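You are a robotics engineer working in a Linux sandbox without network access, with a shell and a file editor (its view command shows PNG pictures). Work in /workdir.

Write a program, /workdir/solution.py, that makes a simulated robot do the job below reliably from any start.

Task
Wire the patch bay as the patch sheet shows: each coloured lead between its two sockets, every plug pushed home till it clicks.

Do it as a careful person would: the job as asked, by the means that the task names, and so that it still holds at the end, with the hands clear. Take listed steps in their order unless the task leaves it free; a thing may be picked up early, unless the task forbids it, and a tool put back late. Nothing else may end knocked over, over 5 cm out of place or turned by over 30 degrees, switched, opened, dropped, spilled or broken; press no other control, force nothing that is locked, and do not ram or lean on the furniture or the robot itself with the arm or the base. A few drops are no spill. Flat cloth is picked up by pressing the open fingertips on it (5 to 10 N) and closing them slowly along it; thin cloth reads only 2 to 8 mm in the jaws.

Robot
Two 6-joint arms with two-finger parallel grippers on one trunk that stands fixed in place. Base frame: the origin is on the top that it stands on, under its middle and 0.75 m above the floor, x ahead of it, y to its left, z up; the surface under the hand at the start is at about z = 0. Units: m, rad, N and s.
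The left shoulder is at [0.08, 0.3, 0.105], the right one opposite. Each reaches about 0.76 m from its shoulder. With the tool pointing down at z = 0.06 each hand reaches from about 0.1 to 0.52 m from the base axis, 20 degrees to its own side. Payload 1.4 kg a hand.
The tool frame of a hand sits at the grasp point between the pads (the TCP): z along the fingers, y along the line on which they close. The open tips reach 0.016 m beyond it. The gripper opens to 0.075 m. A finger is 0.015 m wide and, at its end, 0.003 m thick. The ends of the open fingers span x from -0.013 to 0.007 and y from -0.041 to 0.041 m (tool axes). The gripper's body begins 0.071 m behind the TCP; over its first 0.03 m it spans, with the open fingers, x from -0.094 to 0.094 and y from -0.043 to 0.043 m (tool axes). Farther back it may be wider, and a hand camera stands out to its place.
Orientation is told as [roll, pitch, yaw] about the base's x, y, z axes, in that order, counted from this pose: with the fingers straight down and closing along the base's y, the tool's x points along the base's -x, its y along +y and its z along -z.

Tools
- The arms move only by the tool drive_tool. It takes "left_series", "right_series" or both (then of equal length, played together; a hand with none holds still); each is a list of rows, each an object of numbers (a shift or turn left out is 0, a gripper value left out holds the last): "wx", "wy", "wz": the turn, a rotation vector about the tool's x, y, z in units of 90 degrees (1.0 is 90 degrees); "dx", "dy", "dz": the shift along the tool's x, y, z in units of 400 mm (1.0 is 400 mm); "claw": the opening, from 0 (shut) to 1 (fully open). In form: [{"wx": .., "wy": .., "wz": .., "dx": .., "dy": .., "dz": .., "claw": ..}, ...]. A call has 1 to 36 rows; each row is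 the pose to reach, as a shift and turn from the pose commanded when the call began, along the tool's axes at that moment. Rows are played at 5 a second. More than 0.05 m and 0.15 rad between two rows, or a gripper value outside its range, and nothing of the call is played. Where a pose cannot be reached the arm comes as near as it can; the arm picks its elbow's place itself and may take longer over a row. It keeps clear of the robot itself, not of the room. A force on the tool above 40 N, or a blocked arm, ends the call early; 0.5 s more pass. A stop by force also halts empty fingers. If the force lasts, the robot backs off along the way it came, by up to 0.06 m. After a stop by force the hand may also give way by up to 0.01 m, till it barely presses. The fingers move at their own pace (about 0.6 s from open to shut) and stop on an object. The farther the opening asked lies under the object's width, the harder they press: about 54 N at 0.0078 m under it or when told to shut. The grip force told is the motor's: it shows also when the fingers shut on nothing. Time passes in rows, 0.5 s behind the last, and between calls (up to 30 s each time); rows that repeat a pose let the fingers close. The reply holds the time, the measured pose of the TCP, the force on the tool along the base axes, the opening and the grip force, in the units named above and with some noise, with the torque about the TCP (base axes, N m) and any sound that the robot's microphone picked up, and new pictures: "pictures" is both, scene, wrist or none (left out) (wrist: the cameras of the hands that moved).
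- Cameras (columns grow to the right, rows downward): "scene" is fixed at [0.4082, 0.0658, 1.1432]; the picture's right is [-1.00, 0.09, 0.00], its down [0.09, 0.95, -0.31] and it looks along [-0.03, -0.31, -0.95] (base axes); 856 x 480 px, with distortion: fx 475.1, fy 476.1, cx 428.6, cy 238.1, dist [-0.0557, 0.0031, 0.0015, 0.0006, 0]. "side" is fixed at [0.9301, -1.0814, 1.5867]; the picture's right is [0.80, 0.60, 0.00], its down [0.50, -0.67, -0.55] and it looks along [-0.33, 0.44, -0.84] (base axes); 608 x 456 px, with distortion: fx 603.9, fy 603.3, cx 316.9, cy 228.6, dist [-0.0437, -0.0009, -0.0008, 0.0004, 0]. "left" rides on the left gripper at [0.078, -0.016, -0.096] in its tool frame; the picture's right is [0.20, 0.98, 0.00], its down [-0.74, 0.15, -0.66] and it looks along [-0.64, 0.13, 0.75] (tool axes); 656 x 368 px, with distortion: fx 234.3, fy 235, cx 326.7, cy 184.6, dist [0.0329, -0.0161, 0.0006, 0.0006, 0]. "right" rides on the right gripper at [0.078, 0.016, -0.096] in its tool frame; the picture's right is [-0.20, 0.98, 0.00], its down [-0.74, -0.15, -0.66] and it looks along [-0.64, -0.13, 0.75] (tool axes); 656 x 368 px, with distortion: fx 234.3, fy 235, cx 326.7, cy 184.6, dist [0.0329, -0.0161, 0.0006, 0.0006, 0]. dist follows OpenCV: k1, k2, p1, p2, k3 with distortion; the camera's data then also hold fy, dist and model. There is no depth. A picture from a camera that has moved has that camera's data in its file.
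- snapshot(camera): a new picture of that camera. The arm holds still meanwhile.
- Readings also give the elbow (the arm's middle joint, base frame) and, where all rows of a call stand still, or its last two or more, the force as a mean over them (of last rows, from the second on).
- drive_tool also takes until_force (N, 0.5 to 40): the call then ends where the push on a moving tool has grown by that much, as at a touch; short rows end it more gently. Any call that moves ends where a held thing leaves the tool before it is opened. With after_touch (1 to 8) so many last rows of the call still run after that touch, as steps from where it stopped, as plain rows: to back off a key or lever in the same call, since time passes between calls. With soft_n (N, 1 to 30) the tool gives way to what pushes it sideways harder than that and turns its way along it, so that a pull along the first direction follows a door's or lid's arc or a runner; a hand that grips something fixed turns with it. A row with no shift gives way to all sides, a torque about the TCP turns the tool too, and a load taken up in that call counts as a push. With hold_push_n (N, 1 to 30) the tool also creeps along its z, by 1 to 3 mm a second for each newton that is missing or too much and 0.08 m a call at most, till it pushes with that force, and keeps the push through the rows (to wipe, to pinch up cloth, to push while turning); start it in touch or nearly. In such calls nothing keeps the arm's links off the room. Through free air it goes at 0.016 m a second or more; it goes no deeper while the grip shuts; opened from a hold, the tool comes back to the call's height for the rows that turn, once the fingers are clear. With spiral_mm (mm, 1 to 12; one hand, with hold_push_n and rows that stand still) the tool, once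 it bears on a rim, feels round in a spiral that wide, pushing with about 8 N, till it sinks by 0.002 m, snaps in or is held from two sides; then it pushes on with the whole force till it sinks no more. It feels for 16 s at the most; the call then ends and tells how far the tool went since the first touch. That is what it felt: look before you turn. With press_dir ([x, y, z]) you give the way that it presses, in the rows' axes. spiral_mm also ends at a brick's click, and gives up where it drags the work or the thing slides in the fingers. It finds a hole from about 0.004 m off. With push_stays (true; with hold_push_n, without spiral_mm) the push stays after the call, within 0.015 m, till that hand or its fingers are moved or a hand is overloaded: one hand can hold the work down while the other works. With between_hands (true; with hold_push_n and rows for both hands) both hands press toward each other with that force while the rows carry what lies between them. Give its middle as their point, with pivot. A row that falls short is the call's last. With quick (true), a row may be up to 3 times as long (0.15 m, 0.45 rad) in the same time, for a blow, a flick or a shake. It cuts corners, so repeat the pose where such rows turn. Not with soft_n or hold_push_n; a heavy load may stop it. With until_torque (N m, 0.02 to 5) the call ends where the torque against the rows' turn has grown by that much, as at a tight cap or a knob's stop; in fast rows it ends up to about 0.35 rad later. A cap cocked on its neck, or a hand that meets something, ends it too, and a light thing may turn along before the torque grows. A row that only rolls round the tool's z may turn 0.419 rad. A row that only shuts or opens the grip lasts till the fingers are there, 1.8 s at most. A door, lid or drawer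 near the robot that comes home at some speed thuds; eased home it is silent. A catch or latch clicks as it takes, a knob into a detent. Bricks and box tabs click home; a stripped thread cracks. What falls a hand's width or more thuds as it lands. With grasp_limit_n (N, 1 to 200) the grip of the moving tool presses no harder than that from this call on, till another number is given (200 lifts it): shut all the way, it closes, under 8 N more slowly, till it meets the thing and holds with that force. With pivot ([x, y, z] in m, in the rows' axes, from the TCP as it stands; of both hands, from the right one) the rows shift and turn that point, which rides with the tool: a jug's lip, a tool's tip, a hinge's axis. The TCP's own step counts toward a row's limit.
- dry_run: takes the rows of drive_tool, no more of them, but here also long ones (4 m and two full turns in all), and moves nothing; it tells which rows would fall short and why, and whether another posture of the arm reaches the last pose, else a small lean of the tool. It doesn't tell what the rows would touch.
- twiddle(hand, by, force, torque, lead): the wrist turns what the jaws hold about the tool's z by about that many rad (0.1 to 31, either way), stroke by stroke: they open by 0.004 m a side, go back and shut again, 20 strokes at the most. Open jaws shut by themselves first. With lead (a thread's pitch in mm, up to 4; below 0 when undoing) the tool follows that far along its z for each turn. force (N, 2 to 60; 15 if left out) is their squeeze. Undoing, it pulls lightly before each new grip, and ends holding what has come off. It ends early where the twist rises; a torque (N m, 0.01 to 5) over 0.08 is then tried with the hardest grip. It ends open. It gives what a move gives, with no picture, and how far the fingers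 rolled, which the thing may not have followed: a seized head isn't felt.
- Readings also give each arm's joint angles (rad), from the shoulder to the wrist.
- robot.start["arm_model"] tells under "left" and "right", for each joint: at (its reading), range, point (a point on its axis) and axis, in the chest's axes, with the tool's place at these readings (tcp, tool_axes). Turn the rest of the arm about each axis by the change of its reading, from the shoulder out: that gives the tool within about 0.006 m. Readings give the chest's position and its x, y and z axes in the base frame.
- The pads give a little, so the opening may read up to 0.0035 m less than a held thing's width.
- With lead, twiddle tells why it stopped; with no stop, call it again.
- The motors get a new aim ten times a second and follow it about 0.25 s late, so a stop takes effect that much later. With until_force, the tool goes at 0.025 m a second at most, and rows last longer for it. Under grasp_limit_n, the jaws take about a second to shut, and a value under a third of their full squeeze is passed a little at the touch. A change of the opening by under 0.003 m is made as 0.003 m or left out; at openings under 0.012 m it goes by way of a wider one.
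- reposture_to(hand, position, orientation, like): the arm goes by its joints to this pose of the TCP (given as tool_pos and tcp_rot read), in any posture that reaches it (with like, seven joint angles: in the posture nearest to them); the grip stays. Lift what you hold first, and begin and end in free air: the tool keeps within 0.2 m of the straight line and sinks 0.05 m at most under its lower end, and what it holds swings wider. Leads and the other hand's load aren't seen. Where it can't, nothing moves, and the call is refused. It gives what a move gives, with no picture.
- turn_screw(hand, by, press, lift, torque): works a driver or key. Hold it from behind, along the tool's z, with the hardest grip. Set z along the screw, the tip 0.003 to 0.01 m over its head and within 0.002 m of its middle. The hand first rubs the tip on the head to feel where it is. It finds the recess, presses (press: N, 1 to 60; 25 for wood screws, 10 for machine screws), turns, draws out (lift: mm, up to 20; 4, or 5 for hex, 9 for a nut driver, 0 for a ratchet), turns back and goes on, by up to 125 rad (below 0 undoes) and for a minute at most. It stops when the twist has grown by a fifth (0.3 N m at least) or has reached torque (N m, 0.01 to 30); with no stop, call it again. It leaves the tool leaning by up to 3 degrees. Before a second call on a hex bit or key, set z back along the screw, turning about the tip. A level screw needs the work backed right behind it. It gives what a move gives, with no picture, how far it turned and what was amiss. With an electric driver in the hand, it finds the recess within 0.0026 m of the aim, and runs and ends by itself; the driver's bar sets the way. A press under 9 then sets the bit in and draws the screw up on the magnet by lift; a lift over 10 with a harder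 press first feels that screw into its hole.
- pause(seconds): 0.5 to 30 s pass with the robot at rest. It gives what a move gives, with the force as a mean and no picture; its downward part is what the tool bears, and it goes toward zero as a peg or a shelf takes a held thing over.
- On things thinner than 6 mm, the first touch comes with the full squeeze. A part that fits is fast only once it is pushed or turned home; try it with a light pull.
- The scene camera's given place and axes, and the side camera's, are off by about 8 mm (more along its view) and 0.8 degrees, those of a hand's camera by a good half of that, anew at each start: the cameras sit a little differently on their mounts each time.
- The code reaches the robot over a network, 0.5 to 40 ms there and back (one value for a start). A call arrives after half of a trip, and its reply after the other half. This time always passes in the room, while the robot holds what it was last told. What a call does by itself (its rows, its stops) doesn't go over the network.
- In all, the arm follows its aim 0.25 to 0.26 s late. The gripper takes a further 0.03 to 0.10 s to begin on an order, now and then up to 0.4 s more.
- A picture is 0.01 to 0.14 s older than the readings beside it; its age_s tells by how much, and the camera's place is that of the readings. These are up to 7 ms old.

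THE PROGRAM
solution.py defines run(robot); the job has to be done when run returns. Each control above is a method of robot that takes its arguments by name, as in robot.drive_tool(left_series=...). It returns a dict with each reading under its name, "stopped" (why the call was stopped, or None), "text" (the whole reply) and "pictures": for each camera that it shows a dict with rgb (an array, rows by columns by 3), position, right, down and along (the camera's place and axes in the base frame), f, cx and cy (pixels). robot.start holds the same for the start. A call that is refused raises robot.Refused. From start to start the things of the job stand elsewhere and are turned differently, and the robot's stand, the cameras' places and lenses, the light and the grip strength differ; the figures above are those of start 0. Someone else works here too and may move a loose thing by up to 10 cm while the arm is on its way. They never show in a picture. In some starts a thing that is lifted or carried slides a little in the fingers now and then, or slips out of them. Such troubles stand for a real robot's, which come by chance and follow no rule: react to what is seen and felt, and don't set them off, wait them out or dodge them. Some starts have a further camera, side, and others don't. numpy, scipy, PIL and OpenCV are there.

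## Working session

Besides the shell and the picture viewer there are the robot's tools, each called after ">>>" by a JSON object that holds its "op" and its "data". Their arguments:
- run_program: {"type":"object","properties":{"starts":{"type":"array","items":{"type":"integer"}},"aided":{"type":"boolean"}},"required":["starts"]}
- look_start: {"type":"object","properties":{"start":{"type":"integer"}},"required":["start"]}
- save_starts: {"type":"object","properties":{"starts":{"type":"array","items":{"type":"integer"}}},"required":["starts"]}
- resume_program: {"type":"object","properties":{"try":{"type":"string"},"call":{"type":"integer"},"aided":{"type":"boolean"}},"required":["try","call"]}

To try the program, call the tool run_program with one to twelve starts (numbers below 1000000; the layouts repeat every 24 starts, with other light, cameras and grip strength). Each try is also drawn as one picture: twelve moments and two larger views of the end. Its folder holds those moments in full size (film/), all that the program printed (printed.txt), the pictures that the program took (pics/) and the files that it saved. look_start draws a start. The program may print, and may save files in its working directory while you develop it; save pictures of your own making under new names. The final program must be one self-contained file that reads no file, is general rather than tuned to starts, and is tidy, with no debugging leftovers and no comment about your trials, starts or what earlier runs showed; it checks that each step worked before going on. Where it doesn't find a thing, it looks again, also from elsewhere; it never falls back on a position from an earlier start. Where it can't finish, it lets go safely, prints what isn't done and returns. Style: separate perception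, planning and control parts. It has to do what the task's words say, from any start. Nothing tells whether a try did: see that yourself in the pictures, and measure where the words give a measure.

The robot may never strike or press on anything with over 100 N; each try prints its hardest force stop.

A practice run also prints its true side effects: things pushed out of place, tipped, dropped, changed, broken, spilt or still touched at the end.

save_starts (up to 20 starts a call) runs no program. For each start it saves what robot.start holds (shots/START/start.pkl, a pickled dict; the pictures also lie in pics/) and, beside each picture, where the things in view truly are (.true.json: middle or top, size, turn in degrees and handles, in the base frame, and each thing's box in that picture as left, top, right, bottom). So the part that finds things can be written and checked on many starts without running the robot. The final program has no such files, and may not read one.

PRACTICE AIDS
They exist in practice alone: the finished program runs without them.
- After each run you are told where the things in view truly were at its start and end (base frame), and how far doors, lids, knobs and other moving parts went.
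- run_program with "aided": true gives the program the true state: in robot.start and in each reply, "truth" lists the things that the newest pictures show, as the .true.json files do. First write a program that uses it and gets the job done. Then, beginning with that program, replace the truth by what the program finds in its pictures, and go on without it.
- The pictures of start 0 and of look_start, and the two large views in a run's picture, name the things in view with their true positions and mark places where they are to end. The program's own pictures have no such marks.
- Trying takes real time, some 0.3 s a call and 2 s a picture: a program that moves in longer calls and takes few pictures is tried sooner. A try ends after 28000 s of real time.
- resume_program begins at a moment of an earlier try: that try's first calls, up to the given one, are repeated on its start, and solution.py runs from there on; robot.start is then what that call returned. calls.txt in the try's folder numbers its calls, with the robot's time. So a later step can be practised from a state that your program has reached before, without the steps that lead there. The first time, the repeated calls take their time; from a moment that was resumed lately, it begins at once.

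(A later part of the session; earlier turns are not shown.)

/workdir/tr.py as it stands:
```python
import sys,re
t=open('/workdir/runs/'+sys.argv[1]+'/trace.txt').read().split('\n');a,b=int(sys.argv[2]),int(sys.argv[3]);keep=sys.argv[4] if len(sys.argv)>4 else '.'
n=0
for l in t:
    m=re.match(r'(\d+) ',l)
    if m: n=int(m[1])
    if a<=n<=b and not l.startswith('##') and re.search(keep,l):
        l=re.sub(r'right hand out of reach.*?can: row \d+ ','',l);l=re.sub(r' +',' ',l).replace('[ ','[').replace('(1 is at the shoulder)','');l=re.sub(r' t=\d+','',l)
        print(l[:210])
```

```bash
cd /workdir; python3 tr.py 027_start5 60 128 | grep -v "align\|push_in" | cut -c1-170
```

```text
 held th=56 [7.1 -0.6 16.1] 0.99 tip [271.7 -181.4 51.5] lean 0.5 err [-1.3 -0.0 0.0] tip [-5.9 -0.2 -0.3] 7deg n 10 fix [-2.2 1.4 -0.1] T:[310 -226 68]/1 [273 -181 90]/7
 held th=55 [7.1 -0.6 16.1] 0.99 tip [271.6 -184.4 47.8] lean 0.9 err [-1.5 0.2 -0.7] tip [-6.8 -0.2 -1.1] 8deg n 10 fix [-1.9 1.2 -0.2] T:[310 -226 68]/1 [273 -184 87]/8
 held th=55 [7.2 -0.7 16.1] 1.00 tip [271.8 -184.5 47.6] lean 1.0 err [-1.3 0.2 -0.9] tip [-6.6 -0.3 -1.2] 8deg n 10 fix [-1.9 1.0 -0.2] T:[310 -226 68]/1 [273 -184 87]/8
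 held th=56 [7.2 -0.7 16.1] 1.00 tip [271.7 -184.3 47.4] lean 1.1 err [-1.1 -0.5 -0.1] tip [4.1 -1.5 -0.5] 8deg n 10 fix [-1.7 0.1 -0.3] T:[310 -226 68]/1 [273 -183 86]/8
70 finish.seat p=[274 -182 78] -6/55/1 e=[1 0 2] w=12.4 
71 finish.seat p=[274 -182 77] -6/55/1 e=[1 0 1] w=24.5 
 seated_plug white [270 -183 67]/1 0.84 err [-1.6 -0.7 -0.1] tip [-1.0 -1.2 -0.1] 1deg; T:[309 -226 68]/2 [272 -182 67]/1
 < seat P([270.4 -182.7 66.9] [-0. -0.01 -1. ] 0.84)
72 press.take_boot p=[266 -183 104] -2/14/-0 e=[-5 -0 -1] w=24.5 
 seated_plug white [270 -182 67]/2 0.77 err [-1.8 -0.2 0.4] tip [-1.9 0.1 0.4] 1deg; T:[309 -226 68]/2 [272 -182 67]/2
73 press.take_boot p=[272 -184 105] -2/14/-0 e=[-5 -1 -3] w=24.5 
74 press.take_boot p=[273 -184 107] -2/14/-0 e=[-6 -1 -2] w=24.5 
75 press.take_boot p=[275 -183 107] -2/14/-0 e=[-4 -0 -2] w=6.2 
 < take_boot True
76 finish.press p=[273 -183 106] -2/14/-0 e=[6 4 12] w=6.2 
77 finish.press p=[273 -183 104] -2/14/0 e=[15 9 24] w=6.2 
78 finish.press p=[272 -183 102] -2/13/-0 e=[21 12 30] w=6.2 
79 finish.press p=[272 -182 94] -2/13/-0 e=[22 13 22] w=6.2 heard: snap | stops so far: 1, the hardest at 40 N | stopped in row 2 (right hand): the force on the tool pass
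80 finish.press p=[273 -181 96] -2/14/-0 e=[1 1 2] w=6.2 stops so far: 1, the hardest at 40 N
81 finish.press p=[280 -178 106] -2/17/2 e=[7 5 13] w=24.5 stops so far: 1, the hardest at 40 N
 < press True
82 finish.leave p=[257 -178 245] -3/26/6 e=[3 3 17] w=24.2 stops so far: 1, the hardest at 40 N
83 bring.come_from_above p=[344 -218 232] -1/17/4 e=[5 7 26] w=28.2 stops so far: 1, the hardest at 40 N
84 bring.come_from_above p=[356 -214 133] -0/12/4 e=[16 11 27] w=28.2 stops so far: 1, the hardest at 40 N
85 press.take_boot p=[326 -216 128] -0/11/4 e=[16 10 23] w=24.2 stops so far: 1, the hardest at 40 N
 seated_plug white [307 -227 69]/4 0.95 err [-1.7 0.2 1.5] tip [-2.1 2.6 1.5] 3deg; T:[309 -227 68]/2 [271 -182 55]/1
86 press.take_boot p=[314 -225 106] -1/12/4 e=[21 15 22] w=24.5 stops so far: 1, the hardest at 40 N
87 press.take_boot p=[309 -233 105] -1/12/4 e=[22 14 20] w=24.5 stops so far: 1, the hardest at 40 N
88 press.take_boot p=[309 -230 105] -1/12/4 e=[21 16 20] w=7.7 stops so far: 1, the hardest at 40 N
89 press.take_boot p=[308 -229 105] -1/12/4 e=[23 16 21] w=7.7 stops so far: 1, the hardest at 40 N
 < take_boot True
90 bring.press p=[311 -225 107] -1/13/6 e=[10 7 16] w=6.5 stops so far: 1, the hardest at 40 N
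91 bring.press p=[311 -226 106] -1/13/6 e=[19 11 26] w=6.5 stops so far: 1, the hardest at 40 N
92 bring.press p=[310 -225 104] -1/13/6 e=[26 14 33] w=6.5 stops so far: 1, the hardest at 40 N
93 bring.press p=[310 -226 102] -1/13/5 e=[33 17 40] w=6.5 stops so far: 1, the hardest at 40 N
94 bring.press p=[310 -224 110] -1/14/6 e=[-1 2 9] w=6.5 stops so far: 1, the hardest at 40 N
95 bring.press p=[325 -215 119] -2/18/9 e=[14 10 18] w=24.5 stops so far: 1, the hardest at 40 N
 < press False
96 press.take_boot p=[325 -215 127] -0/11/4 e=[15 10 22] w=24.5 stops so far: 1, the hardest at 40 N
 seated_plug white [307 -226 74]/1 0.96 err [-1.0 -0.3 3.4] tip [-1.9 -0.6 3.4] 1deg; T:[308 -226 71]/2 [271 -182 55]/0
97 press.take_boot p=[309 -226 108] -0/11/4 e=[18 12 19] w=24.5 stops so far: 1, the hardest at 40 N
98 press.take_boot p=[309 -229 111] -1/12/3 e=[20 13 18] w=24.5 stops so far: 1, the hardest at 40 N
99 press.take_boot p=[308 -229 111] -1/12/4 e=[19 13 18] w=6.5 stops so far: 1, the hardest at 40 N
 < take_boot True
100 bring.press p=[309 -226 112] -1/13/4 e=[8 6 15] w=6.5 stops so far: 1, the hardest at 40 N
101 bring.press p=[309 -227 110] -1/13/4 e=[17 9 25] w=6.5 stops so far: 1, the hardest at 40 N
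102 bring.press p=[308 -227 106] -1/12/4 e=[24 12 30] w=6.5 stops so far: 1, the hardest at 40 N
103 bring.press p=[308 -226 103] -1/12/4 e=[31 15 39] w=6.5 stops so far: 1, the hardest at 40 N
104 bring.press p=[312 -224 112] -1/14/5 e=[3 2 10] w=6.5 stops so far: 1, the hardest at 40 N
105 bring.press p=[318 -219 117] -1/16/7 e=[9 7 15] w=24.5 stops so far: 1, the hardest at 40 N
 < press False
106 bring.leave p=[341 -224 255] -2/24/4 e=[2 2 26] w=24.5 stops so far: 1, the hardest at 40 N
107 p=[340 -223 255] -2/25/4 e=[1 3 26] w=24.5 stops so far: 1, the hardest at 40 N
CHECKPOINT 1 call 107
108 snapshot {'camera': 'scene'}
 lying_plugs blue [242 30 7]/90 0.93 err [-4.3 2.6 0.2] tip [-4.1 4.0 0.2] 2deg; [248 86 7]/90 0.92 err [-4.0 3.3 0.2] tip [-4.1 3.0 0.2] 0deg; T:[246 27 7]/90 [252 83 7]
109 take.find_lead p=[295 76 142] 15/9/3 e=[18 15 38] w=74.7 stops so far: 1, the hardest at 40 N
110 take.find_lead p=[295 76 141] 15/9/3 e=[18 16 37] w=74.7 stops so far: 1, the hardest at 40 N
 lying_plugs blue [272 23 7]/90 0.90 err [25.8 -4.4 0.2] tip [25.8 -4.7 0.2] 0deg; [253 81 7]/90 0.89 err [0.7 -1.5 0.2] tip [0.8 -1.1 0.2] 1deg; T:[246 27 7]/90 [252 83 
 < find_lead (P([271.8 22.6 7.2] [0.99 -0.13 0. ] 0.90), P([252.7 81.5 7.2] [-0.98 0.2 0. ] 0.89))
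111 take.pinch p=[294 100 103] -9/-10/8 e=[24 20 38] w=28.8 stops so far: 1, the hardest at 40 N
112 take.pinch p=[299 103 72] -8/-18/8 e=[30 24 37] w=28.8 (row 2: joint 4 at its end ; short by 0.009 m and 0.052 rad) | stops so far: 1, the hardest at 40 N
 lying_plugs blue [252 82 7]/90 0.87 err [-0.5 -0.9 0.2] tip [0.0 1.2 0.2] 3deg; T:[246 27 7]/90 [252 83 7]/90
113 take.pinch p=[261 68 37] -11/-28/6 e=[22 16 34] w=28.8 stops so far: 1, the hardest at 40 N
114 take.pinch p=[260 68 35] -11/-28/6 e=[22 16 32] w=0.0 stops so far: 1, the hardest at 40 N
115 take.pinch p=[260 68 36] -11/-28/6 e=[22 15 33] w=27.9 stops so far: 1, the hardest at 40 N
116 pinch.rise p=[253 61 98] -11/-28/6 e=[15 11 30] w=27.9 stops so far: 1, the hardest at 40 N
 < pinch None
117 snapshot {'camera': 'scene'}
 lying_plugs blue [243 30 7]/90 0.74 err [-3.4 3.5 0.2] tip [-3.1 5.5 0.2] 3deg; [372 15 7]/90 0.55 err [125.9 -11.7 0.2] tip [130.4 -34.9 0.2] 36deg; T:[246 27 7]/90 [25
118 take.find_lead p=[286 40 137] 15/7/2 e=[12 7 33] w=75.0 stops so far: 1, the hardest at 40 N
119 take.find_lead p=[286 40 137] 15/7/2 e=[12 7 32] w=75.0 stops so far: 1, the hardest at 40 N
 lying_plugs blue [252 83 7]/90 0.92 err [-0.1 0.3 0.2] tip [0.5 2.7 0.2] 4deg; [245 26 7]/90 0.89 err [-0.9 -0.7 0.2] tip [-0.9 -0.7 0.2] 0deg; T:[246 27 7]/90 [252 83 7
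 < find_lead (P([251.9 83.3 7.2] [-0.97 0.25 0. ] 0.92), P([245.1 26.3 7.2] [-0.99 0.12 0. ] 0.89))
120 take.pinch p=[278 36 100] -5/-18/5 e=[17 11 35] w=28.2 stops so far: 1, the hardest at 40 N
121 take.pinch p=[285 42 60] -4/-27/6 e=[24 16 34] w=28.2 stops so far: 1, the hardest at 40 N
 lying_plugs blue [245 26 7]/90 0.84 err [-1.3 -1.3 0.2] tip [-1.3 -1.9 0.2] 1deg; T:[246 27 7]/90 [252 83 7]/90
122 take.pinch p=[262 21 35] -4/-28/5 e=[25 16 32] w=28.2 stops so far: 1, the hardest at 40 N
123 take.pinch p=[261 21 33] -4/-28/5 e=[24 15 30] w=0.0 stops so far: 1, the hardest at 40 N
124 take.pinch p=[261 20 33] -4/-28/5 e=[24 15 30] w=27.9 stops so far: 1, the hardest at 40 N
125 pinch.rise p=[254 14 95] -4/-25/5 e=[17 11 27] w=27.9 stops so far: 1, the hardest at 40 N
 < pinch None
126 snapshot {'camera': 'scene'}
 lying_plugs blue [385 70 7]/90 0.55 err [132.6 -12.8 0.2] tip [133.3 -3.7 0.2] 14deg; [335 16 7]/90 0.54 err [89.3 -11.1 0.2] tip [89.1 -17.3 0.2] 9deg; T:[246 27 7]/90 
127 take.find_lead p=[240 -76 119] 15/7/2 e=[14 10 22] w=75.0 stops so far: 1, the hardest at 40 N
128 take.find_lead p=[240 -76 118] 15/7/2 e=[14 10 22] w=75.0 stops so far: 1, the hardest at 40 N
 lying_plugs blue [251 85 7]/90 1.04 err [-0.5 1.8 0.2] tip [-0.7 0.8 0.2] 2deg; [245 29 7]/90 1.03 err [-0.7 2.0 0.2] tip [-0.8 1.5 0.2] 1deg; T:[246 27 7]/90 [252 83 7]
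```

```bash
cd /workdir; ls; wc -l src/* *.py; cat build.py
```

```text
bay0.py
build.py
cal.pkl
cal1.py
cal2.py
cal3.pkl
cal3.py
cal4.py
cal5.py
cal6.py
core.py
dev.py
dry2.pkl
ds.py
e1.py
e10.py
e11.py
e12.py
e13.py
e14.py
e15.py
e16.py
e16lib.py
e17.py
e18.py
e19.py
e2.py
e20.py
e21.py
e22.py
e3.py
e4.py
e5.py
e6.py
e7.py
e8.py
e9.py
geo0.py
kin0.py
lib0.py
m1.py
m2.py
mont.py
pics
pv.py
runs
sh.sh
sh2.py
shots
solution.py
src
start0
t1.py
t10.py
t11.py
t12.py
t13.py
t14.py
t15.py
t16.py
t17.py
t18.py
t19.py
t2.py
t20.py
t21.py
t22.py
t23.py
t3.py
t4.py
t5.py
t6.py
t7.py
t8.py
t9.py
tl.py
tr.py
v
vr.py
vw.py
vz.py
zp.py
   157 src/10_geometry.py
   103 src/20_bay.py
   245 src/30_plugs.py
    69 src/35_sheet.py
   140 src/50_arm.py
    78 src/55_room.py
   122 src/60_table.py
   124 src/70_hand.py
   131 src/75_scout.py
   114 src/80_picker.py
   206 src/85_fitter.py
    79 src/90_job.py
    55 bay0.py
    14 build.py
    20 cal1.py
    30 cal2.py
    23 cal3.py
    25 cal4.py
    34 cal5.py
    14 cal6.py
  1566 core.py
    96 dev.py
    21 ds.py
    23 e1.py
    60 e10.py
    58 e11.py
    23 e12.py
    89 e13.py
    24 e14.py
   105 e15.py
   117 e16.py
   108 e16lib.py
     9 e17.py
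    41 e18.py
    84 e19.py
    18 e2.py
     7 e20.py
    16 e21.py
    20 e22.py
    36 e3.py
    12 e4.py
    20 e5.py
    15 e6.py
    19 e7.py
    28 e8.py
    14 e9.py
    23 geo0.py
    38 kin0.py
   115 lib0.py
    28 m1.py
    33 m2.py
    12 mont.py
    14 pv.py
    10 sh2.py
  1681 solution.py
    18 t1.py
    13 t10.py
    11 t11.py
    19 t12.py
    10 t13.py
    18 t14.py
    10 t15.py
    14 t16.py
    25 t17.py
    26 t18.py
    13 t19.py
    16 t2.py
    16 t20.py
     7 t21.py
    17 t22.py
    18 t23.py
    11 t3.py
    15 t4.py
    10 t5.py
    14 t6.py
    20 t7.py
    21 t8.py
    16 t9.py
    27 tl.py
     9 tr.py
     8 vr.py
    15 vw.py
     8 vz.py
    23 zp.py
  6814 total
import glob,sys
src=''.join(open(f).read() for f in sorted(glob.glob('/workdir/src/[0-9]*.py')))
open('/workdir/core.py','w').write(src.rstrip()+'\n')
if len(sys.argv)>1:
    open('/workdir/solution.py','w').write((src+''.join(open('/workdir/'+f).read()+'\n' for f in sys.argv[1:] if f!='final')).rstrip()+'\n')
import ast,builtins
t=ast.parse(open('/workdir/solution.py').read());defs=set(dir(builtins))
for n in ast.walk(t):
    if isinstance(n,ast.Name) and not isinstance(n.ctx,ast.Load): defs.add(n.id)
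    elif isinstance(n,(ast.FunctionDef,ast.ClassDef)): defs.add(n.name)
    elif isinstance(n,ast.arg): defs.add(n.arg)
    elif isinstance(n,ast.alias): defs.add((n.asname or n.name).split('.')[0])
    elif isinstance(n,ast.ExceptHandler) and n.name: defs.add(n.name)
print('undefined:',sorted({n.id for n in ast.walk(t) if isinstance(n,ast.Name) and n.id not in defs}))
```

```bash
cd /workdir; cat src/10_geometry.py src/20_bay.py src/30_plugs.py
```

```text
"""Wire the patch bay as the patch sheet shows.

Parts: geometry, perception (bay, sheet, plugs), arm model, planning, control, the job.
Units are metres and radians unless a name says otherwise.
"""
import re

import cv2
import numpy as np
from scipy.optimize import least_squares
from scipy.spatial.transform import Rotation

# =============================================================================
# Geometry
# =============================================================================

UP = np.array([0.0, 0.0, 1.0])
FINGERS_DOWN = np.diag([-1.0, 1.0, -1.0])


def norm(v):
    return np.linalg.norm(v, axis=-1)


def unit(v):
    v = np.asarray(v, float)
    return v / np.maximum(norm(v), 1e-9)[..., None]


def ramp(x, low, high):
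    """0 at low, 1 at high, linear in between."""
    return np.clip((x - low) / (high - low), 0.0, 1.0)


def turn(rotvec):
    rotvec = np.asarray(rotvec, float)
    return Rotation.from_rotvec(rotvec.reshape(-1, 3)).as_matrix().reshape(rotvec.shape + (3,))


def rotvec_of(R):
    return Rotation.from_matrix(R.reshape(-1, 3, 3)).as_rotvec().reshape(R.shape[:-1])


def attitude(heading_deg, tilt_deg=0.0, roll_deg=0.0):
    """Tool axes; a positive tilt lowers the camera and swings the fingers away from it."""
    heading, tilt, roll = (np.radians(angle)[..., None] for angle in (heading_deg, tilt_deg, roll_deg))
    return turn(heading * UP) @ turn(tilt * [0, -1, 0]) @ turn(roll * [1, 0, 0]) @ FINGERS_DOWN


class Pose:
    """A place and three axes (the columns of R), or a stack of them."""

    def __init__(self, p, R=None):
        self.p = np.asarray(p, float)
        self.R = np.eye(3) if R is None else np.asarray(R, float)

    @staticmethod
    def stack(poses):
        return Pose([pose.p for pose in poses], [pose.R for pose in poses])

    @staticmethod
    def placing(own_point, at, R):
        """The pose with axes R that brings its own point to the place at."""
        p = at - R @ own_point
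        return Pose(p, np.broadcast_to(R, p.shape + (3,)))

    def __getitem__(self, index):
        return Pose(self.p[index], self.R[index])

    def __matmul__(self, other):
        return Pose(self.p + (self.R @ other.p[..., None])[..., 0], self.R @ other.R)

    def inverse(self):
        back = np.swapaxes(self.R, -1, -2)
        return Pose(-(back @ self.p[..., None])[..., 0], back)

    def to_world(self, points):
        origin = self.p[..., None, :] if self.p.ndim > 1 else self.p
        return np.asarray(points, float) @ np.swapaxes(self.R, -1, -2) + origin

    def to_own(self, points):
        return (np.asarray(points, float) - self.p) @ self.R

    def shifted(self, step):
        return Pose(self.p + step, self.R)

    def nudged(self, step):
        """Shifted by step[:3] and turned by step[3:], both along the outer axes."""
        return Pose(self.p + step[:3], turn(step[3:]) @ self.R)

    def gap_to(self, other):
        """Distance and angle to another pose."""
        return norm(other.p - self.p), norm(rotvec_of(np.swapaxes(self.R, -1, -2) @ other.R))


class View:
    """A picture with its lens and the pose of its camera."""

    def __init__(self, picture):
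        self.rgb = np.asarray(picture["rgb"])
        u, _, vt = np.linalg.svd(np.column_stack([picture[k] for k in ("right", "down", "along")]))
        self.pose = Pose(picture["position"], u @ vt)
        self.focal = np.array([picture["f"], picture.get("fy", picture["f"])], float)
        self.middle = np.array([picture["cx"], picture["cy"]], float)
        self.dist = np.asarray(picture.get("dist", np.zeros(5)), float)
        self.open = np.ones(self.rgb.shape[:2], np.float32)
        self.logs = np.log(self.rgb.astype(np.float32) + 6)
        self.grey = np.log(self.rgb.mean(axis=2, dtype=np.float32) + 12)
        self.channels = {}

    def project(self, points, pose=None):
        """Pixels of the points; far outside the picture for points that the lens can't see."""
        own = (pose or self.pose).to_own(points)
        depth = np.maximum(own[..., 2], 1e-4)
        x, y = own[..., 0] / depth, own[..., 1] / depth
        r2 = np.minimum(x * x + y * y, 3.5)
        k1, k2, p1, p2, k3 = self.dist
        gain = 1 + r2 * (k1 + r2 * (k2 + r2 * k3))
        bent = np.stack([x * gain + 2 * p1 * np.clip(x * y, -2, 2) + p2 * (r2 + 2 * np.minimum(x * x, r2)),
                         y * gain + 2 * p2 * np.clip(x * y, -2, 2) + p1 * (r2 + 2 * np.minimum(y * y, r2))], -1)
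        return np.clip(bent * self.focal + self.middle, -2e4, 2e4)

    def rays(self, pixels):
        lens = np.array([[self.focal[0], 0, self.middle[0]], [0, self.focal[1], self.middle[1]], [0, 0, 1]])
        flat = cv2.undistortPoints(np.asarray(pixels, float).reshape(-1, 1, 2), lens, self.dist).reshape(-1, 2)
        return unit(np.column_stack([flat, np.ones(len(flat))]) @ self.pose.R.T)

    def sample(self, image, points):
        """Values of an image of this view where the points are seen."""
        return sample_image(image, self.project(points))


def sample_image(image, pixels):
    """Interpolated values at the pixels; 0 outside the image."""
    flat = pixels.reshape(-1, 2).astype(np.float32)
    padded = np.vstack([flat, np.zeros((-len(flat) % 512, 2), np.float32)]).reshape(-1, 512, 2)
    values = cv2.remap(image, padded, None, cv2.INTER_LINEAR, borderMode=cv2.BORDER_CONSTANT)
    return values.reshape((-1,) + image.shape[2:])[:len(flat)].reshape(pixels.shape[:-1] + image.shape[2:])


def plane_grid(half_x, half_y, cell):
    """Points of a grid in the plane z = 0: rows along x, columns along y."""
    nx, ny = round(half_x / cell), round(half_y / cell)
    x, y = np.meshgrid(np.arange(-nx, nx + 1) * cell, np.arange(-ny, ny + 1) * cell, indexing="ij")
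    return np.stack([x, y, np.zeros_like(x)], -1)


def peak_of(scores):
    """Height of the highest peak, and its offset in cells from the middle of the scores."""
    i, j = np.unravel_index(np.argmax(scores), scores.shape)
    place = np.array([i, j], float)
    if 0 < i < scores.shape[0] - 1 and 0 < j < scores.shape[1] - 1:
        for axis, (before, at, after) in enumerate((scores[i - 1:i + 2, j], scores[i, j - 1:j + 2])):
            place[axis] += 0.5 * (before - after) / min(before + after - 2 * at, -1e-9)
    return float(scores[i, j]), place - (np.array(scores.shape) - 1) / 2


# =============================================================================
# Perception: the bay
# =============================================================================

BAY_HEIGHT = 0.045
BAY_HALF = np.array([0.050, 0.1335])
SOCKETS = np.array([[(row - 0.5) * 0.038, (column - 2.5) * 0.043, 0.0]
                    for row in range(2) for column in range(6)])


def plate_look(points):
    """Rough brightness of the bay's top at points in its own frame, without the lettering."""
    x, y = points[..., 0], points[..., 1]
    look = np.where(x < -0.0325, 1.25, np.where((x > 0.033) & (x < 0.048), 0.3, 1.0))
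    radius = norm(points[..., None, :] - SOCKETS).min(axis=-1)
    look = look * np.interp(radius * 1000, [3.2, 3.6, 4.4, 4.8, 8.7, 9.3], [0, 0.9, 0.9, 0, 0, 1])
    return np.where((abs(x) < BAY_HALF[0]) & (abs(y) < BAY_HALF[1]), look, 0.0).astype(np.float32)


def local_contrast(image, valid, fine, coarse):
    """Band-pass with its amplitude evened out, so that shade and glare count little."""
    def blur(values, sigma):
        return cv2.GaussianBlur(values * valid, (0, 0), sigma) / (cv2.GaussianBlur(valid, (0, 0), sigma) + 1e-3)
    band = blur(image, fine) - blur(image, coarse)
    return band / np.sqrt(blur(band * band, coarse) + 0.005) * valid


def find_plate(view, guess, reach, turns_deg):
    """The bay's pose as this view has it, searched for round a guess, and how well it matches."""
    cell = 0.0015
    half = BAY_HALF + 0.012
    look = plate_look(plane_grid(*half, cell))
    look = local_contrast(look, np.ones_like(look), 1.0, 5.0)
    grid = plane_grid(*(half + reach), cell)
    best = (-1.0, guess)
    for angle in np.radians(turns_deg):
        pose = Pose(guess.p, turn([0, 0, angle]) @ guess.R)
        pixels = view.project(pose.to_world(grid))
        seen = local_contrast(sample_image(view.grey, pixels), np.floor(sample_image(view.open, pixels) + 1e-3), 1.0, 5.0)
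        score, cells = peak_of(cv2.matchTemplate(seen, look, cv2.TM_CCORR) / np.sum(look * look))
        if score > best[0]:
            best = (score, Pose(pose.to_world(np.append(cells * cell, 0)), pose.R))
    return best[1], best[0]


def spot_sockets(view, bay, reach, which=range(len(SOCKETS))):
    """Numbers and pixels of the empty sockets that show within reach of where they are expected."""
    cell, half = 0.0004, 0.0116
    look = cv2.GaussianBlur(plate_look(plane_grid(half, half, cell) + SOCKETS[2]), (0, 0), 1.3)
    grid = plane_grid(half + reach, half + reach, cell)
    numbers, pixels = [], []
    for number in which:
        patch = view.sample(view.grey, bay.to_world(grid + SOCKETS[number]))
        score, cells = peak_of(cv2.matchTemplate(patch, look, cv2.TM_CCOEFF_NORMED))
        place = SOCKETS[number] + np.append(cells * cell, 0)
        disc = bay.to_world(plane_grid(0.009, 0.009, 0.003) + place)
        if score > 0.6 and np.abs(cells).max() * cell < reach - cell and view.sample(view.open, disc).min() > 0.9:
            numbers.append(number)
            pixels.append(view.project(bay.to_world(place)))
    return np.array(numbers, int), np.array(pixels).reshape(-1, 2)


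def fit_camera(view, points, pixels, slack, turn_slack):
    """The camera pose near the view's own that brings the points to the pixels, and their errors."""
    scale = np.repeat([slack, turn_slack], 3)

    def errors(step):
        return view.project(points, view.pose.nudged(step * scale)) - pixels
    step = least_squares(lambda s: np.append(errors(s) / 0.3, s), np.zeros(6), loss="soft_l1").x
    return view.pose.nudged(step * scale), norm(errors(step))


def survey_sockets(view, bay):
    """Numbers and pixels of the sockets in a view whose pose may be off by centimetres."""
    seen, score = find_plate(view, bay, 0.04, [-3, 0, 3])
    told = view.pose
    view.pose = bay @ seen.inverse() @ told
    for reach in (0.008, 0.004, 0.002):
        numbers, pixels = spot_sockets(view, bay, reach)
        if len(numbers) < 4:
            break
        view.pose, errors = fit_camera(view, bay.to_world(SOCKETS[numbers]), pixels, 0.01, 0.05)
        numbers, pixels = numbers[errors < 0.6], pixels[errors < 0.6]
    view.pose = told
    return (numbers, pixels) if score > 0.2 and len(numbers) >= 5 else None


def fix_view(view, bay, empty):
    """Correct the pose of a hand camera, and of its tool, by the empty sockets. Gives those that were seen."""
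    reckoned, seen = view.pose, ([], [])
    for reach in (0.007, 0.003):
        numbers, pixels = spot_sockets(view, bay, reach, empty)
        view.pose = reckoned
        while len(numbers):
            pose, errors = fit_camera(view, bay.to_world(SOCKETS[numbers]), pixels, 0.002, 0.005)
            if errors.max() < 0.9 and (len(numbers) > 1 or norm(pose.p - reckoned.p) < 0.0025):
                view.pose, seen = pose, (numbers, pixels)
                break
            numbers, pixels = np.delete(numbers, errors.argmax()), np.delete(pixels, errors.argmax(), axis=0)
    view.tool = view.pose @ reckoned.inverse() @ view.tool
    return seen


# =============================================================================
# Perception: plugs
# =============================================================================

# Places along a plug, counted from its middle toward its tip, and its radii.
BOOT_END, BOOT, SHOULDER, COLLAR, SHAFT, TIP = -0.0385, -0.0345, -0.0277, 0.0026, 0.0086, 0.0385
RINGS = (0.0231, 0.0291)
BARREL_RADIUS, SHAFT_RADIUS = 0.0072, 0.0032
PLUG_SPACING = 0.048

# Hue as an angle in the plane (log red/green, log green/blue), its spread, and the least chroma.
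HUES = {"yellow": (80, 20, 0.5), "orange": (47, 17, 0.7), "purple": (-56, 25, 0.3), "blue": (-132, 25, 0.3), "white": None}


class Plug:
    """A plug's middle and the direction of its tip, or a stack of them."""

    def __init__(self, middle, axis, score=0.0):
        self.middle, self.axis, self.score = np.asarray(middle, float), unit(axis), score
        self.doubt = 0.0

    @staticmethod
    def through(point, place, axis):
        """The plug whose given place along it lies at the point."""
        return Plug(point - place * unit(axis), axis)

    def at(self, place):
        return self.middle + place * self.axis

    @property
    def tip(self):
        return self.at(TIP)

    @property
    def lean(self):
        return np.degrees(np.arccos(np.clip(-self.axis[..., 2], -1, 1)))

    def moved(self, pose):
        return Plug(pose.to_world(self.middle), self.axis @ pose.R.T, self.score)


def colour_match(logs, colour):
    """From 0 to 1, how well logarithms of (red, green, blue) fit the colour's name."""
    u, v = logs[..., 0] - logs[..., 1], logs[..., 1] - logs[..., 2]
    chroma = np.hypot(u, v)
    if not HUES.get(colour):
        lit = ramp(logs[..., 1], 3.0, 4.2) if colour == "white" else 1.0
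        return lit * ramp(np.hypot(u - 0.04, v - 0.04), 0.45, 0.22)
    hue, spread, least = HUES[colour]
    off = (np.degrees(np.arctan2(v, u)) - hue + 180) % 360 - 180
    return ramp(chroma, 0.5 * least, 1.3 * least) * ramp(abs(off), 1.2 * spread, 0.6 * spread)


def channels_of(view, colour):
    """Brightness, two chroma channels and the match with the colour, as one image."""
    if colour not in view.channels:
        logs = cv2.GaussianBlur(view.logs, (0, 0), 0.8)
        image = np.dstack([cv2.GaussianBlur(view.grey, (0, 0), 0.5), logs[..., 0] - logs[..., 1],
                           logs[..., 1] - logs[..., 2], colour_match(logs, colour)])
        view.channels[colour] = image.astype(np.float32)
    return view.channels[colour]


def probe_table():
    """Groups of points on a plug as a camera sees it.

    A point is (along, aside, toward the camera) in metres, then (along, aside) in steps of about a pixel.
    """
    def front(place, radius, angle, step=0):
        return place, radius * np.sin(angle), radius * np.cos(angle), step, 0

    def flanks(places, radius):
        return [[(place, side * radius, 0, 0, side * step) for place in places for side in (-1, 1)] for step in (-1, 1)]

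    def across(place, radius, angles):
        return [[front(place, radius, angle, step) for angle in angles] for step in (-1, 1)]

    barrel = np.linspace(SHOULDER + 0.004, COLLAR - 0.003, 4)
    return {
        "skin": [[front(place, BARREL_RADIUS, angle) for place in barrel] for angle in (-0.6, 0, 0.6)],
        "barrel flanks": flanks(barrel, BARREL_RADIUS),
        "collar flanks": flanks([(COLLAR + SHAFT) / 2], BARREL_RADIUS),
        "shaft flanks": flanks([0.014, 0.020, 0.0263], SHAFT_RADIUS),
        "boot flanks": flanks([-0.033], 0.004),
        "shoulder": across(SHOULDER, BARREL_RADIUS, (-0.4, 0, 0.4)),
        "collar": across(COLLAR, BARREL_RADIUS, (-0.6, 0, 0.6)),
        "collar end": across(SHAFT, BARREL_RADIUS, (-0.9, 0.9)),
        "boot": [[front(-0.034, 0.004, angle) for angle in (-0.3, 0.3)]],
        "cable": [[front(place, 0.0025, 0) for place in (-0.043, -0.049)]],
        "rings": [[front(place + shift, SHAFT_RADIUS, angle) for place in RINGS for angle in (-0.4, 0.4)]
                  for shift in (-0.0024, 0, 0.0024)],
        "beside": [[(place, side * 0.011, 0, 0, side) for place in barrel[1:3] for side in (-1, 1)]],
    }


PROBES = {name: np.array(points, float) for name, points in probe_table().items()}


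def plug_evidence(view, colour, plugs, blur=0.0, shaft=1.0):
    """From about 0 to 1 for each of the plugs: how well the view shows it. A blur forgives that much error."""
    eye = view.pose.p - plugs.middle
    aside = unit(np.cross(plugs.axis, eye))
    axes = np.stack([plugs.axis, aside, np.cross(aside, plugs.axis)], 1)
    pixel = norm(eye) / view.focal[0]
    step = np.maximum(pixel, blur)
    table = np.concatenate([points.reshape(-1, 5) for points in PROBES.values()])
    own = table[:, :3] + step[:, None, None] * np.pad(table[:, 3:], ((0, 0), (0, 1)))
    values = view.sample(channels_of(view, colour), plugs.middle[:, None] + own @ axes)
    ends = np.cumsum([points[..., 0].size for points in PROBES.values()])[:-1]
    seen = {name: part.reshape((len(step),) + points.shape[:2] + (4,))
            for (name, points), part in zip(PROBES.items(), np.split(values, ends, axis=1))}

    def soft(x, scale=0.35):
        return x / (abs(x) + scale)

    def edge(name):
        jump = seen[name][:, 0] - seen[name][:, 1]
        return soft(norm(jump[..., :3] * [1, 0.7, 0.7])).mean(axis=1)

    def mean(name, channel):
        return seen[name][..., channel].mean(axis=(1, 2))

    skin, rings = seen["skin"], seen["rings"][..., 0]
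    tint = mean("skin", 3)
    rough = soft(norm(np.diff(skin[..., :3], axis=2)), 0.6).mean(axis=(1, 2))
    shoulder = soft(np.diff(seen["shoulder"][..., 0], axis=1)).mean(axis=(1, 2))
    boot = soft(skin[:, 1, :, 0].mean(axis=1) - mean("boot", 0))
    ring = soft(np.minimum(rings[:, 0], rings[:, 2]) - rings[:, 1], 0.2).mean(axis=1)
    score = (2.5 * edge("barrel flanks") + 0.7 * edge("collar flanks") + 0.4 * edge("boot flanks") + shoulder + 0.7 * boot
             + edge("collar") + 0.6 * edge("collar end") - 2.0 * rough + 2.0 * tint + 0.5 * mean("cable", 3)
             + shaft * (1.2 * edge("shaft flanks") + 1.5 * ring * ramp(step, 0.0016, 0.0008)))
    if HUES.get(colour):
        score -= 0.7 * mean("beside", 3) + 0.7 * seen["collar"][:, 1, :, 3].mean(axis=1)
    inside = (skin[..., 0] > 0).all(axis=(1, 2))
    return inside * score * (0.4 + 0.6 * ramp(tint, 0.0, 0.4)) / (6.0 + 1.2 * shaft)


def best_plug(judge, build, seeds, spread, rounds=7, starts=4, count=150):
    """Climb from the best seeds to the parameters whose plug the judge likes most.

    build makes plugs of parameters; judge(plugs, blur) scores them; spread is how far apart the seeds are.
    """
    random = np.random.default_rng(0)
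    scores = np.concatenate([judge(build(seeds[i:i + 2000]), 0.002) for i in range(0, len(seeds), 2000)])
    chosen = []
    for index in np.argsort(-scores)[:200]:
        if len(chosen) < starts and all(np.abs((seeds[index] - other) / spread).max() > 2 for other in chosen):
            chosen.append(seeds[index])
    found = []
    for centre in chosen:
        shape = np.diag(np.square(spread))
        for blur in np.geomspace(0.0015, 0.0002, rounds):
            tries = np.vstack([centre, random.multivariate_normal(centre, shape, count)])
            elite = tries[np.argsort(-judge(build(tries), blur))[:count // 8]]
            shape = 0.25 * shape + 0.9 * np.cov(elite.T)
            centre = elite[:count // 20].mean(axis=0)
        plugs = build(centre[None])
        found.append(Plug(plugs.middle[0], plugs.axis[0], float(judge(plugs, 0.0)[0])))
    return sorted(found, key=lambda plug: -plug.score)


def judge_in(views, colour, shaft=1.0):
    return lambda plugs, blur: np.mean([plug_evidence(view, colour, plugs, blur, shaft) for view in views], axis=0) - plugs.doubt


def grid_of(*axes):
    return np.stack(np.meshgrid(*axes, indexing="ij"), -1).reshape(-1, len(axes))


def lying_plugs(view, colour, centre, reach, height=0.0):
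    """Plugs that lie flat at the height, within reach (x, y) of the centre; the best first."""
    cell = 0.004
    places = grid_of(*[np.arange(at - half, at + half, cell) for at, half in zip(centre, reach)])
    points = np.column_stack([places, np.full(len(places), height + BARREL_RADIUS)])
    blob = np.mean([view.sample(channels_of(view, colour), points + shift)
                    for shift in 0.003 * np.array([[1, 0, 0], [-1, 0, 0], [0, 1, 0], [0, -1, 0]])], axis=0)
    likely = blob[:, 3] * view.sample(view.open, points) * (1 if HUES[colour] else ramp(blob[:, 0], 3.5, 5.6))
    chosen = np.argsort(-likely)[:600]
    chosen = chosen[likely[chosen] > 0.15]
    if not len(chosen):
        return []
    seeds = np.array([[x, y, angle] for x, y in places[chosen] for angle in np.radians(np.arange(0, 360, 15))])

    def build(x):
        axis = np.column_stack([np.cos(x[:, 2]), np.sin(x[:, 2]), np.zeros(len(x))])
        return Plug.through(np.column_stack([x[:, :2], np.full(len(x), height + BARREL_RADIUS)]), (SHOULDER + COLLAR) / 2, axis)
    judge, spread = judge_in([view], colour), np.array([0.003, 0.003, 0.15])
    plugs = distinct(best_plug(judge, build, seeds, spread))
    flips = [np.append(plug.at(-0.011)[:2], np.arctan2(-plug.axis[1], -plug.axis[0])) for plug in plugs[:3]]
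    return distinct(plugs + [best_plug(judge, build, flip[None], spread)[0] for flip in flips])


def distinct(plugs):
    """The best of the plugs in each place, the best of all first."""
    kept = []
    for plug in sorted(plugs, key=lambda plug: -plug.score):
        if all(norm(plug.at(-0.013) - other.at(-0.013)) > 0.012 for other in kept):
            kept.append(plug)
    return kept


def held_plug(views, colour, guess, spread):
    """The plug in the jaws, in the tool's frame, from views in which it sat the same way."""
    def build(x):
        pitch = np.arctan2(guess.axis[0], guess.axis[2]) + x[:, 3]
        axis = np.column_stack([np.sin(pitch), x[:, 4], np.cos(pitch)])
        facing = np.column_stack([np.cos(pitch), np.zeros(len(x)), -np.sin(pitch)])
        plugs = Plug(guess.middle * [1, 0, 1] + x[:, :1] * axis + x[:, 1:2] * facing + x[:, 2:3] * [0, 1, 0], axis)
        plugs.doubt = 0.008 * np.sum(np.square(x / doubt), axis=1)
        return plugs

    def judge(plugs, blur):
        return np.mean([plug_evidence(view, colour, plugs.moved(view.tool), blur) for view in views], axis=0) - plugs.doubt
    colour = colour if HUES[colour] else "grey"
    doubt = np.array([3 * spread, spread, 0.002, 15 * spread, 0.03])
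    seeds = np.random.default_rng(0).normal(size=(1200, 5)) * doubt
    return best_plug(judge, build, seeds, np.array([0.002, 0.002, 0.001, 0.04, 0.02]), rounds=10, starts=2)[0]


def standing_plugs(views, colour, near, reach, holes):
    """Plugs that stand on the bay, or loosely in one of the holes, within reach of a point; the best first."""
    def build(x):
        plugs = Plug.through(near * [1, 1, 0] + x[:, :3] + BAY_HEIGHT * UP, TIP, np.column_stack([x[:, 3:], -np.ones(len(x))]))
        in_hole = norm(plugs.tip[:, None, :2] - holes[:, :2]).min(axis=1, initial=1.0) < 0.005
        plugs.doubt = 0.02 * np.square((x[:, 2] - np.where(in_hole, np.clip(x[:, 2], -0.01, 0.0), 0.0)) / 0.002)
        return plugs
    count = int(np.clip(2500 * (reach / 0.01) ** 2, 2000, 24000))
    seeds = np.random.default_rng(0).uniform([-reach, -reach, -0.002, -0.5, -0.5], [reach, reach, 0.002, 0.5, 0.5], (count, 5))
    sunk = [np.append((hole - near)[:2], [-0.009, *lean]) for hole in holes if norm((hole - near)[:2]) < 1.4 * reach
            for lean in grid_of([-0.1, 0.0, 0.1], [-0.1, 0.0, 0.1])]
    seeds = np.vstack([seeds, *sunk])
    return distinct(best_plug(judge_in(views, colour), build, seeds, np.array([0.004, 0.004, 0.002, 0.08, 0.08]), rounds=10))


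def seated_plug(views, colour, hole):
    """The plug that sits in a socket, loosely or all the way home."""
    def build(x):
        plugs = Plug.through(hole + x[:, :3] * [1, 1, 0], SHAFT + abs(x[:, 2:3]), np.column_stack([x[:, 3:], -np.ones(len(x))]))
        wobble = np.interp(abs(x[:, 2]), [0.012, 0.018], [0.03, 0.12])
        plugs.doubt = 0.02 * (np.square(norm(x[:, :2]) / 0.002) + np.square(norm(x[:, 3:]) / wobble) + np.maximum(abs(x[:, 2]) / 0.022, 1) ** 8 - 1)
        return plugs
    seeds = np.random.default_rng(0).uniform([-0.002, -0.002, 0, -0.12, -0.12], [0.002, 0.002, 0.022, 0.12, 0.12], (900, 5))
    return best_plug(judge_in(views, colour, 0.0), build, seeds, np.array([0.001, 0.001, 0.003, 0.04, 0.04]), starts=2)[0]
```

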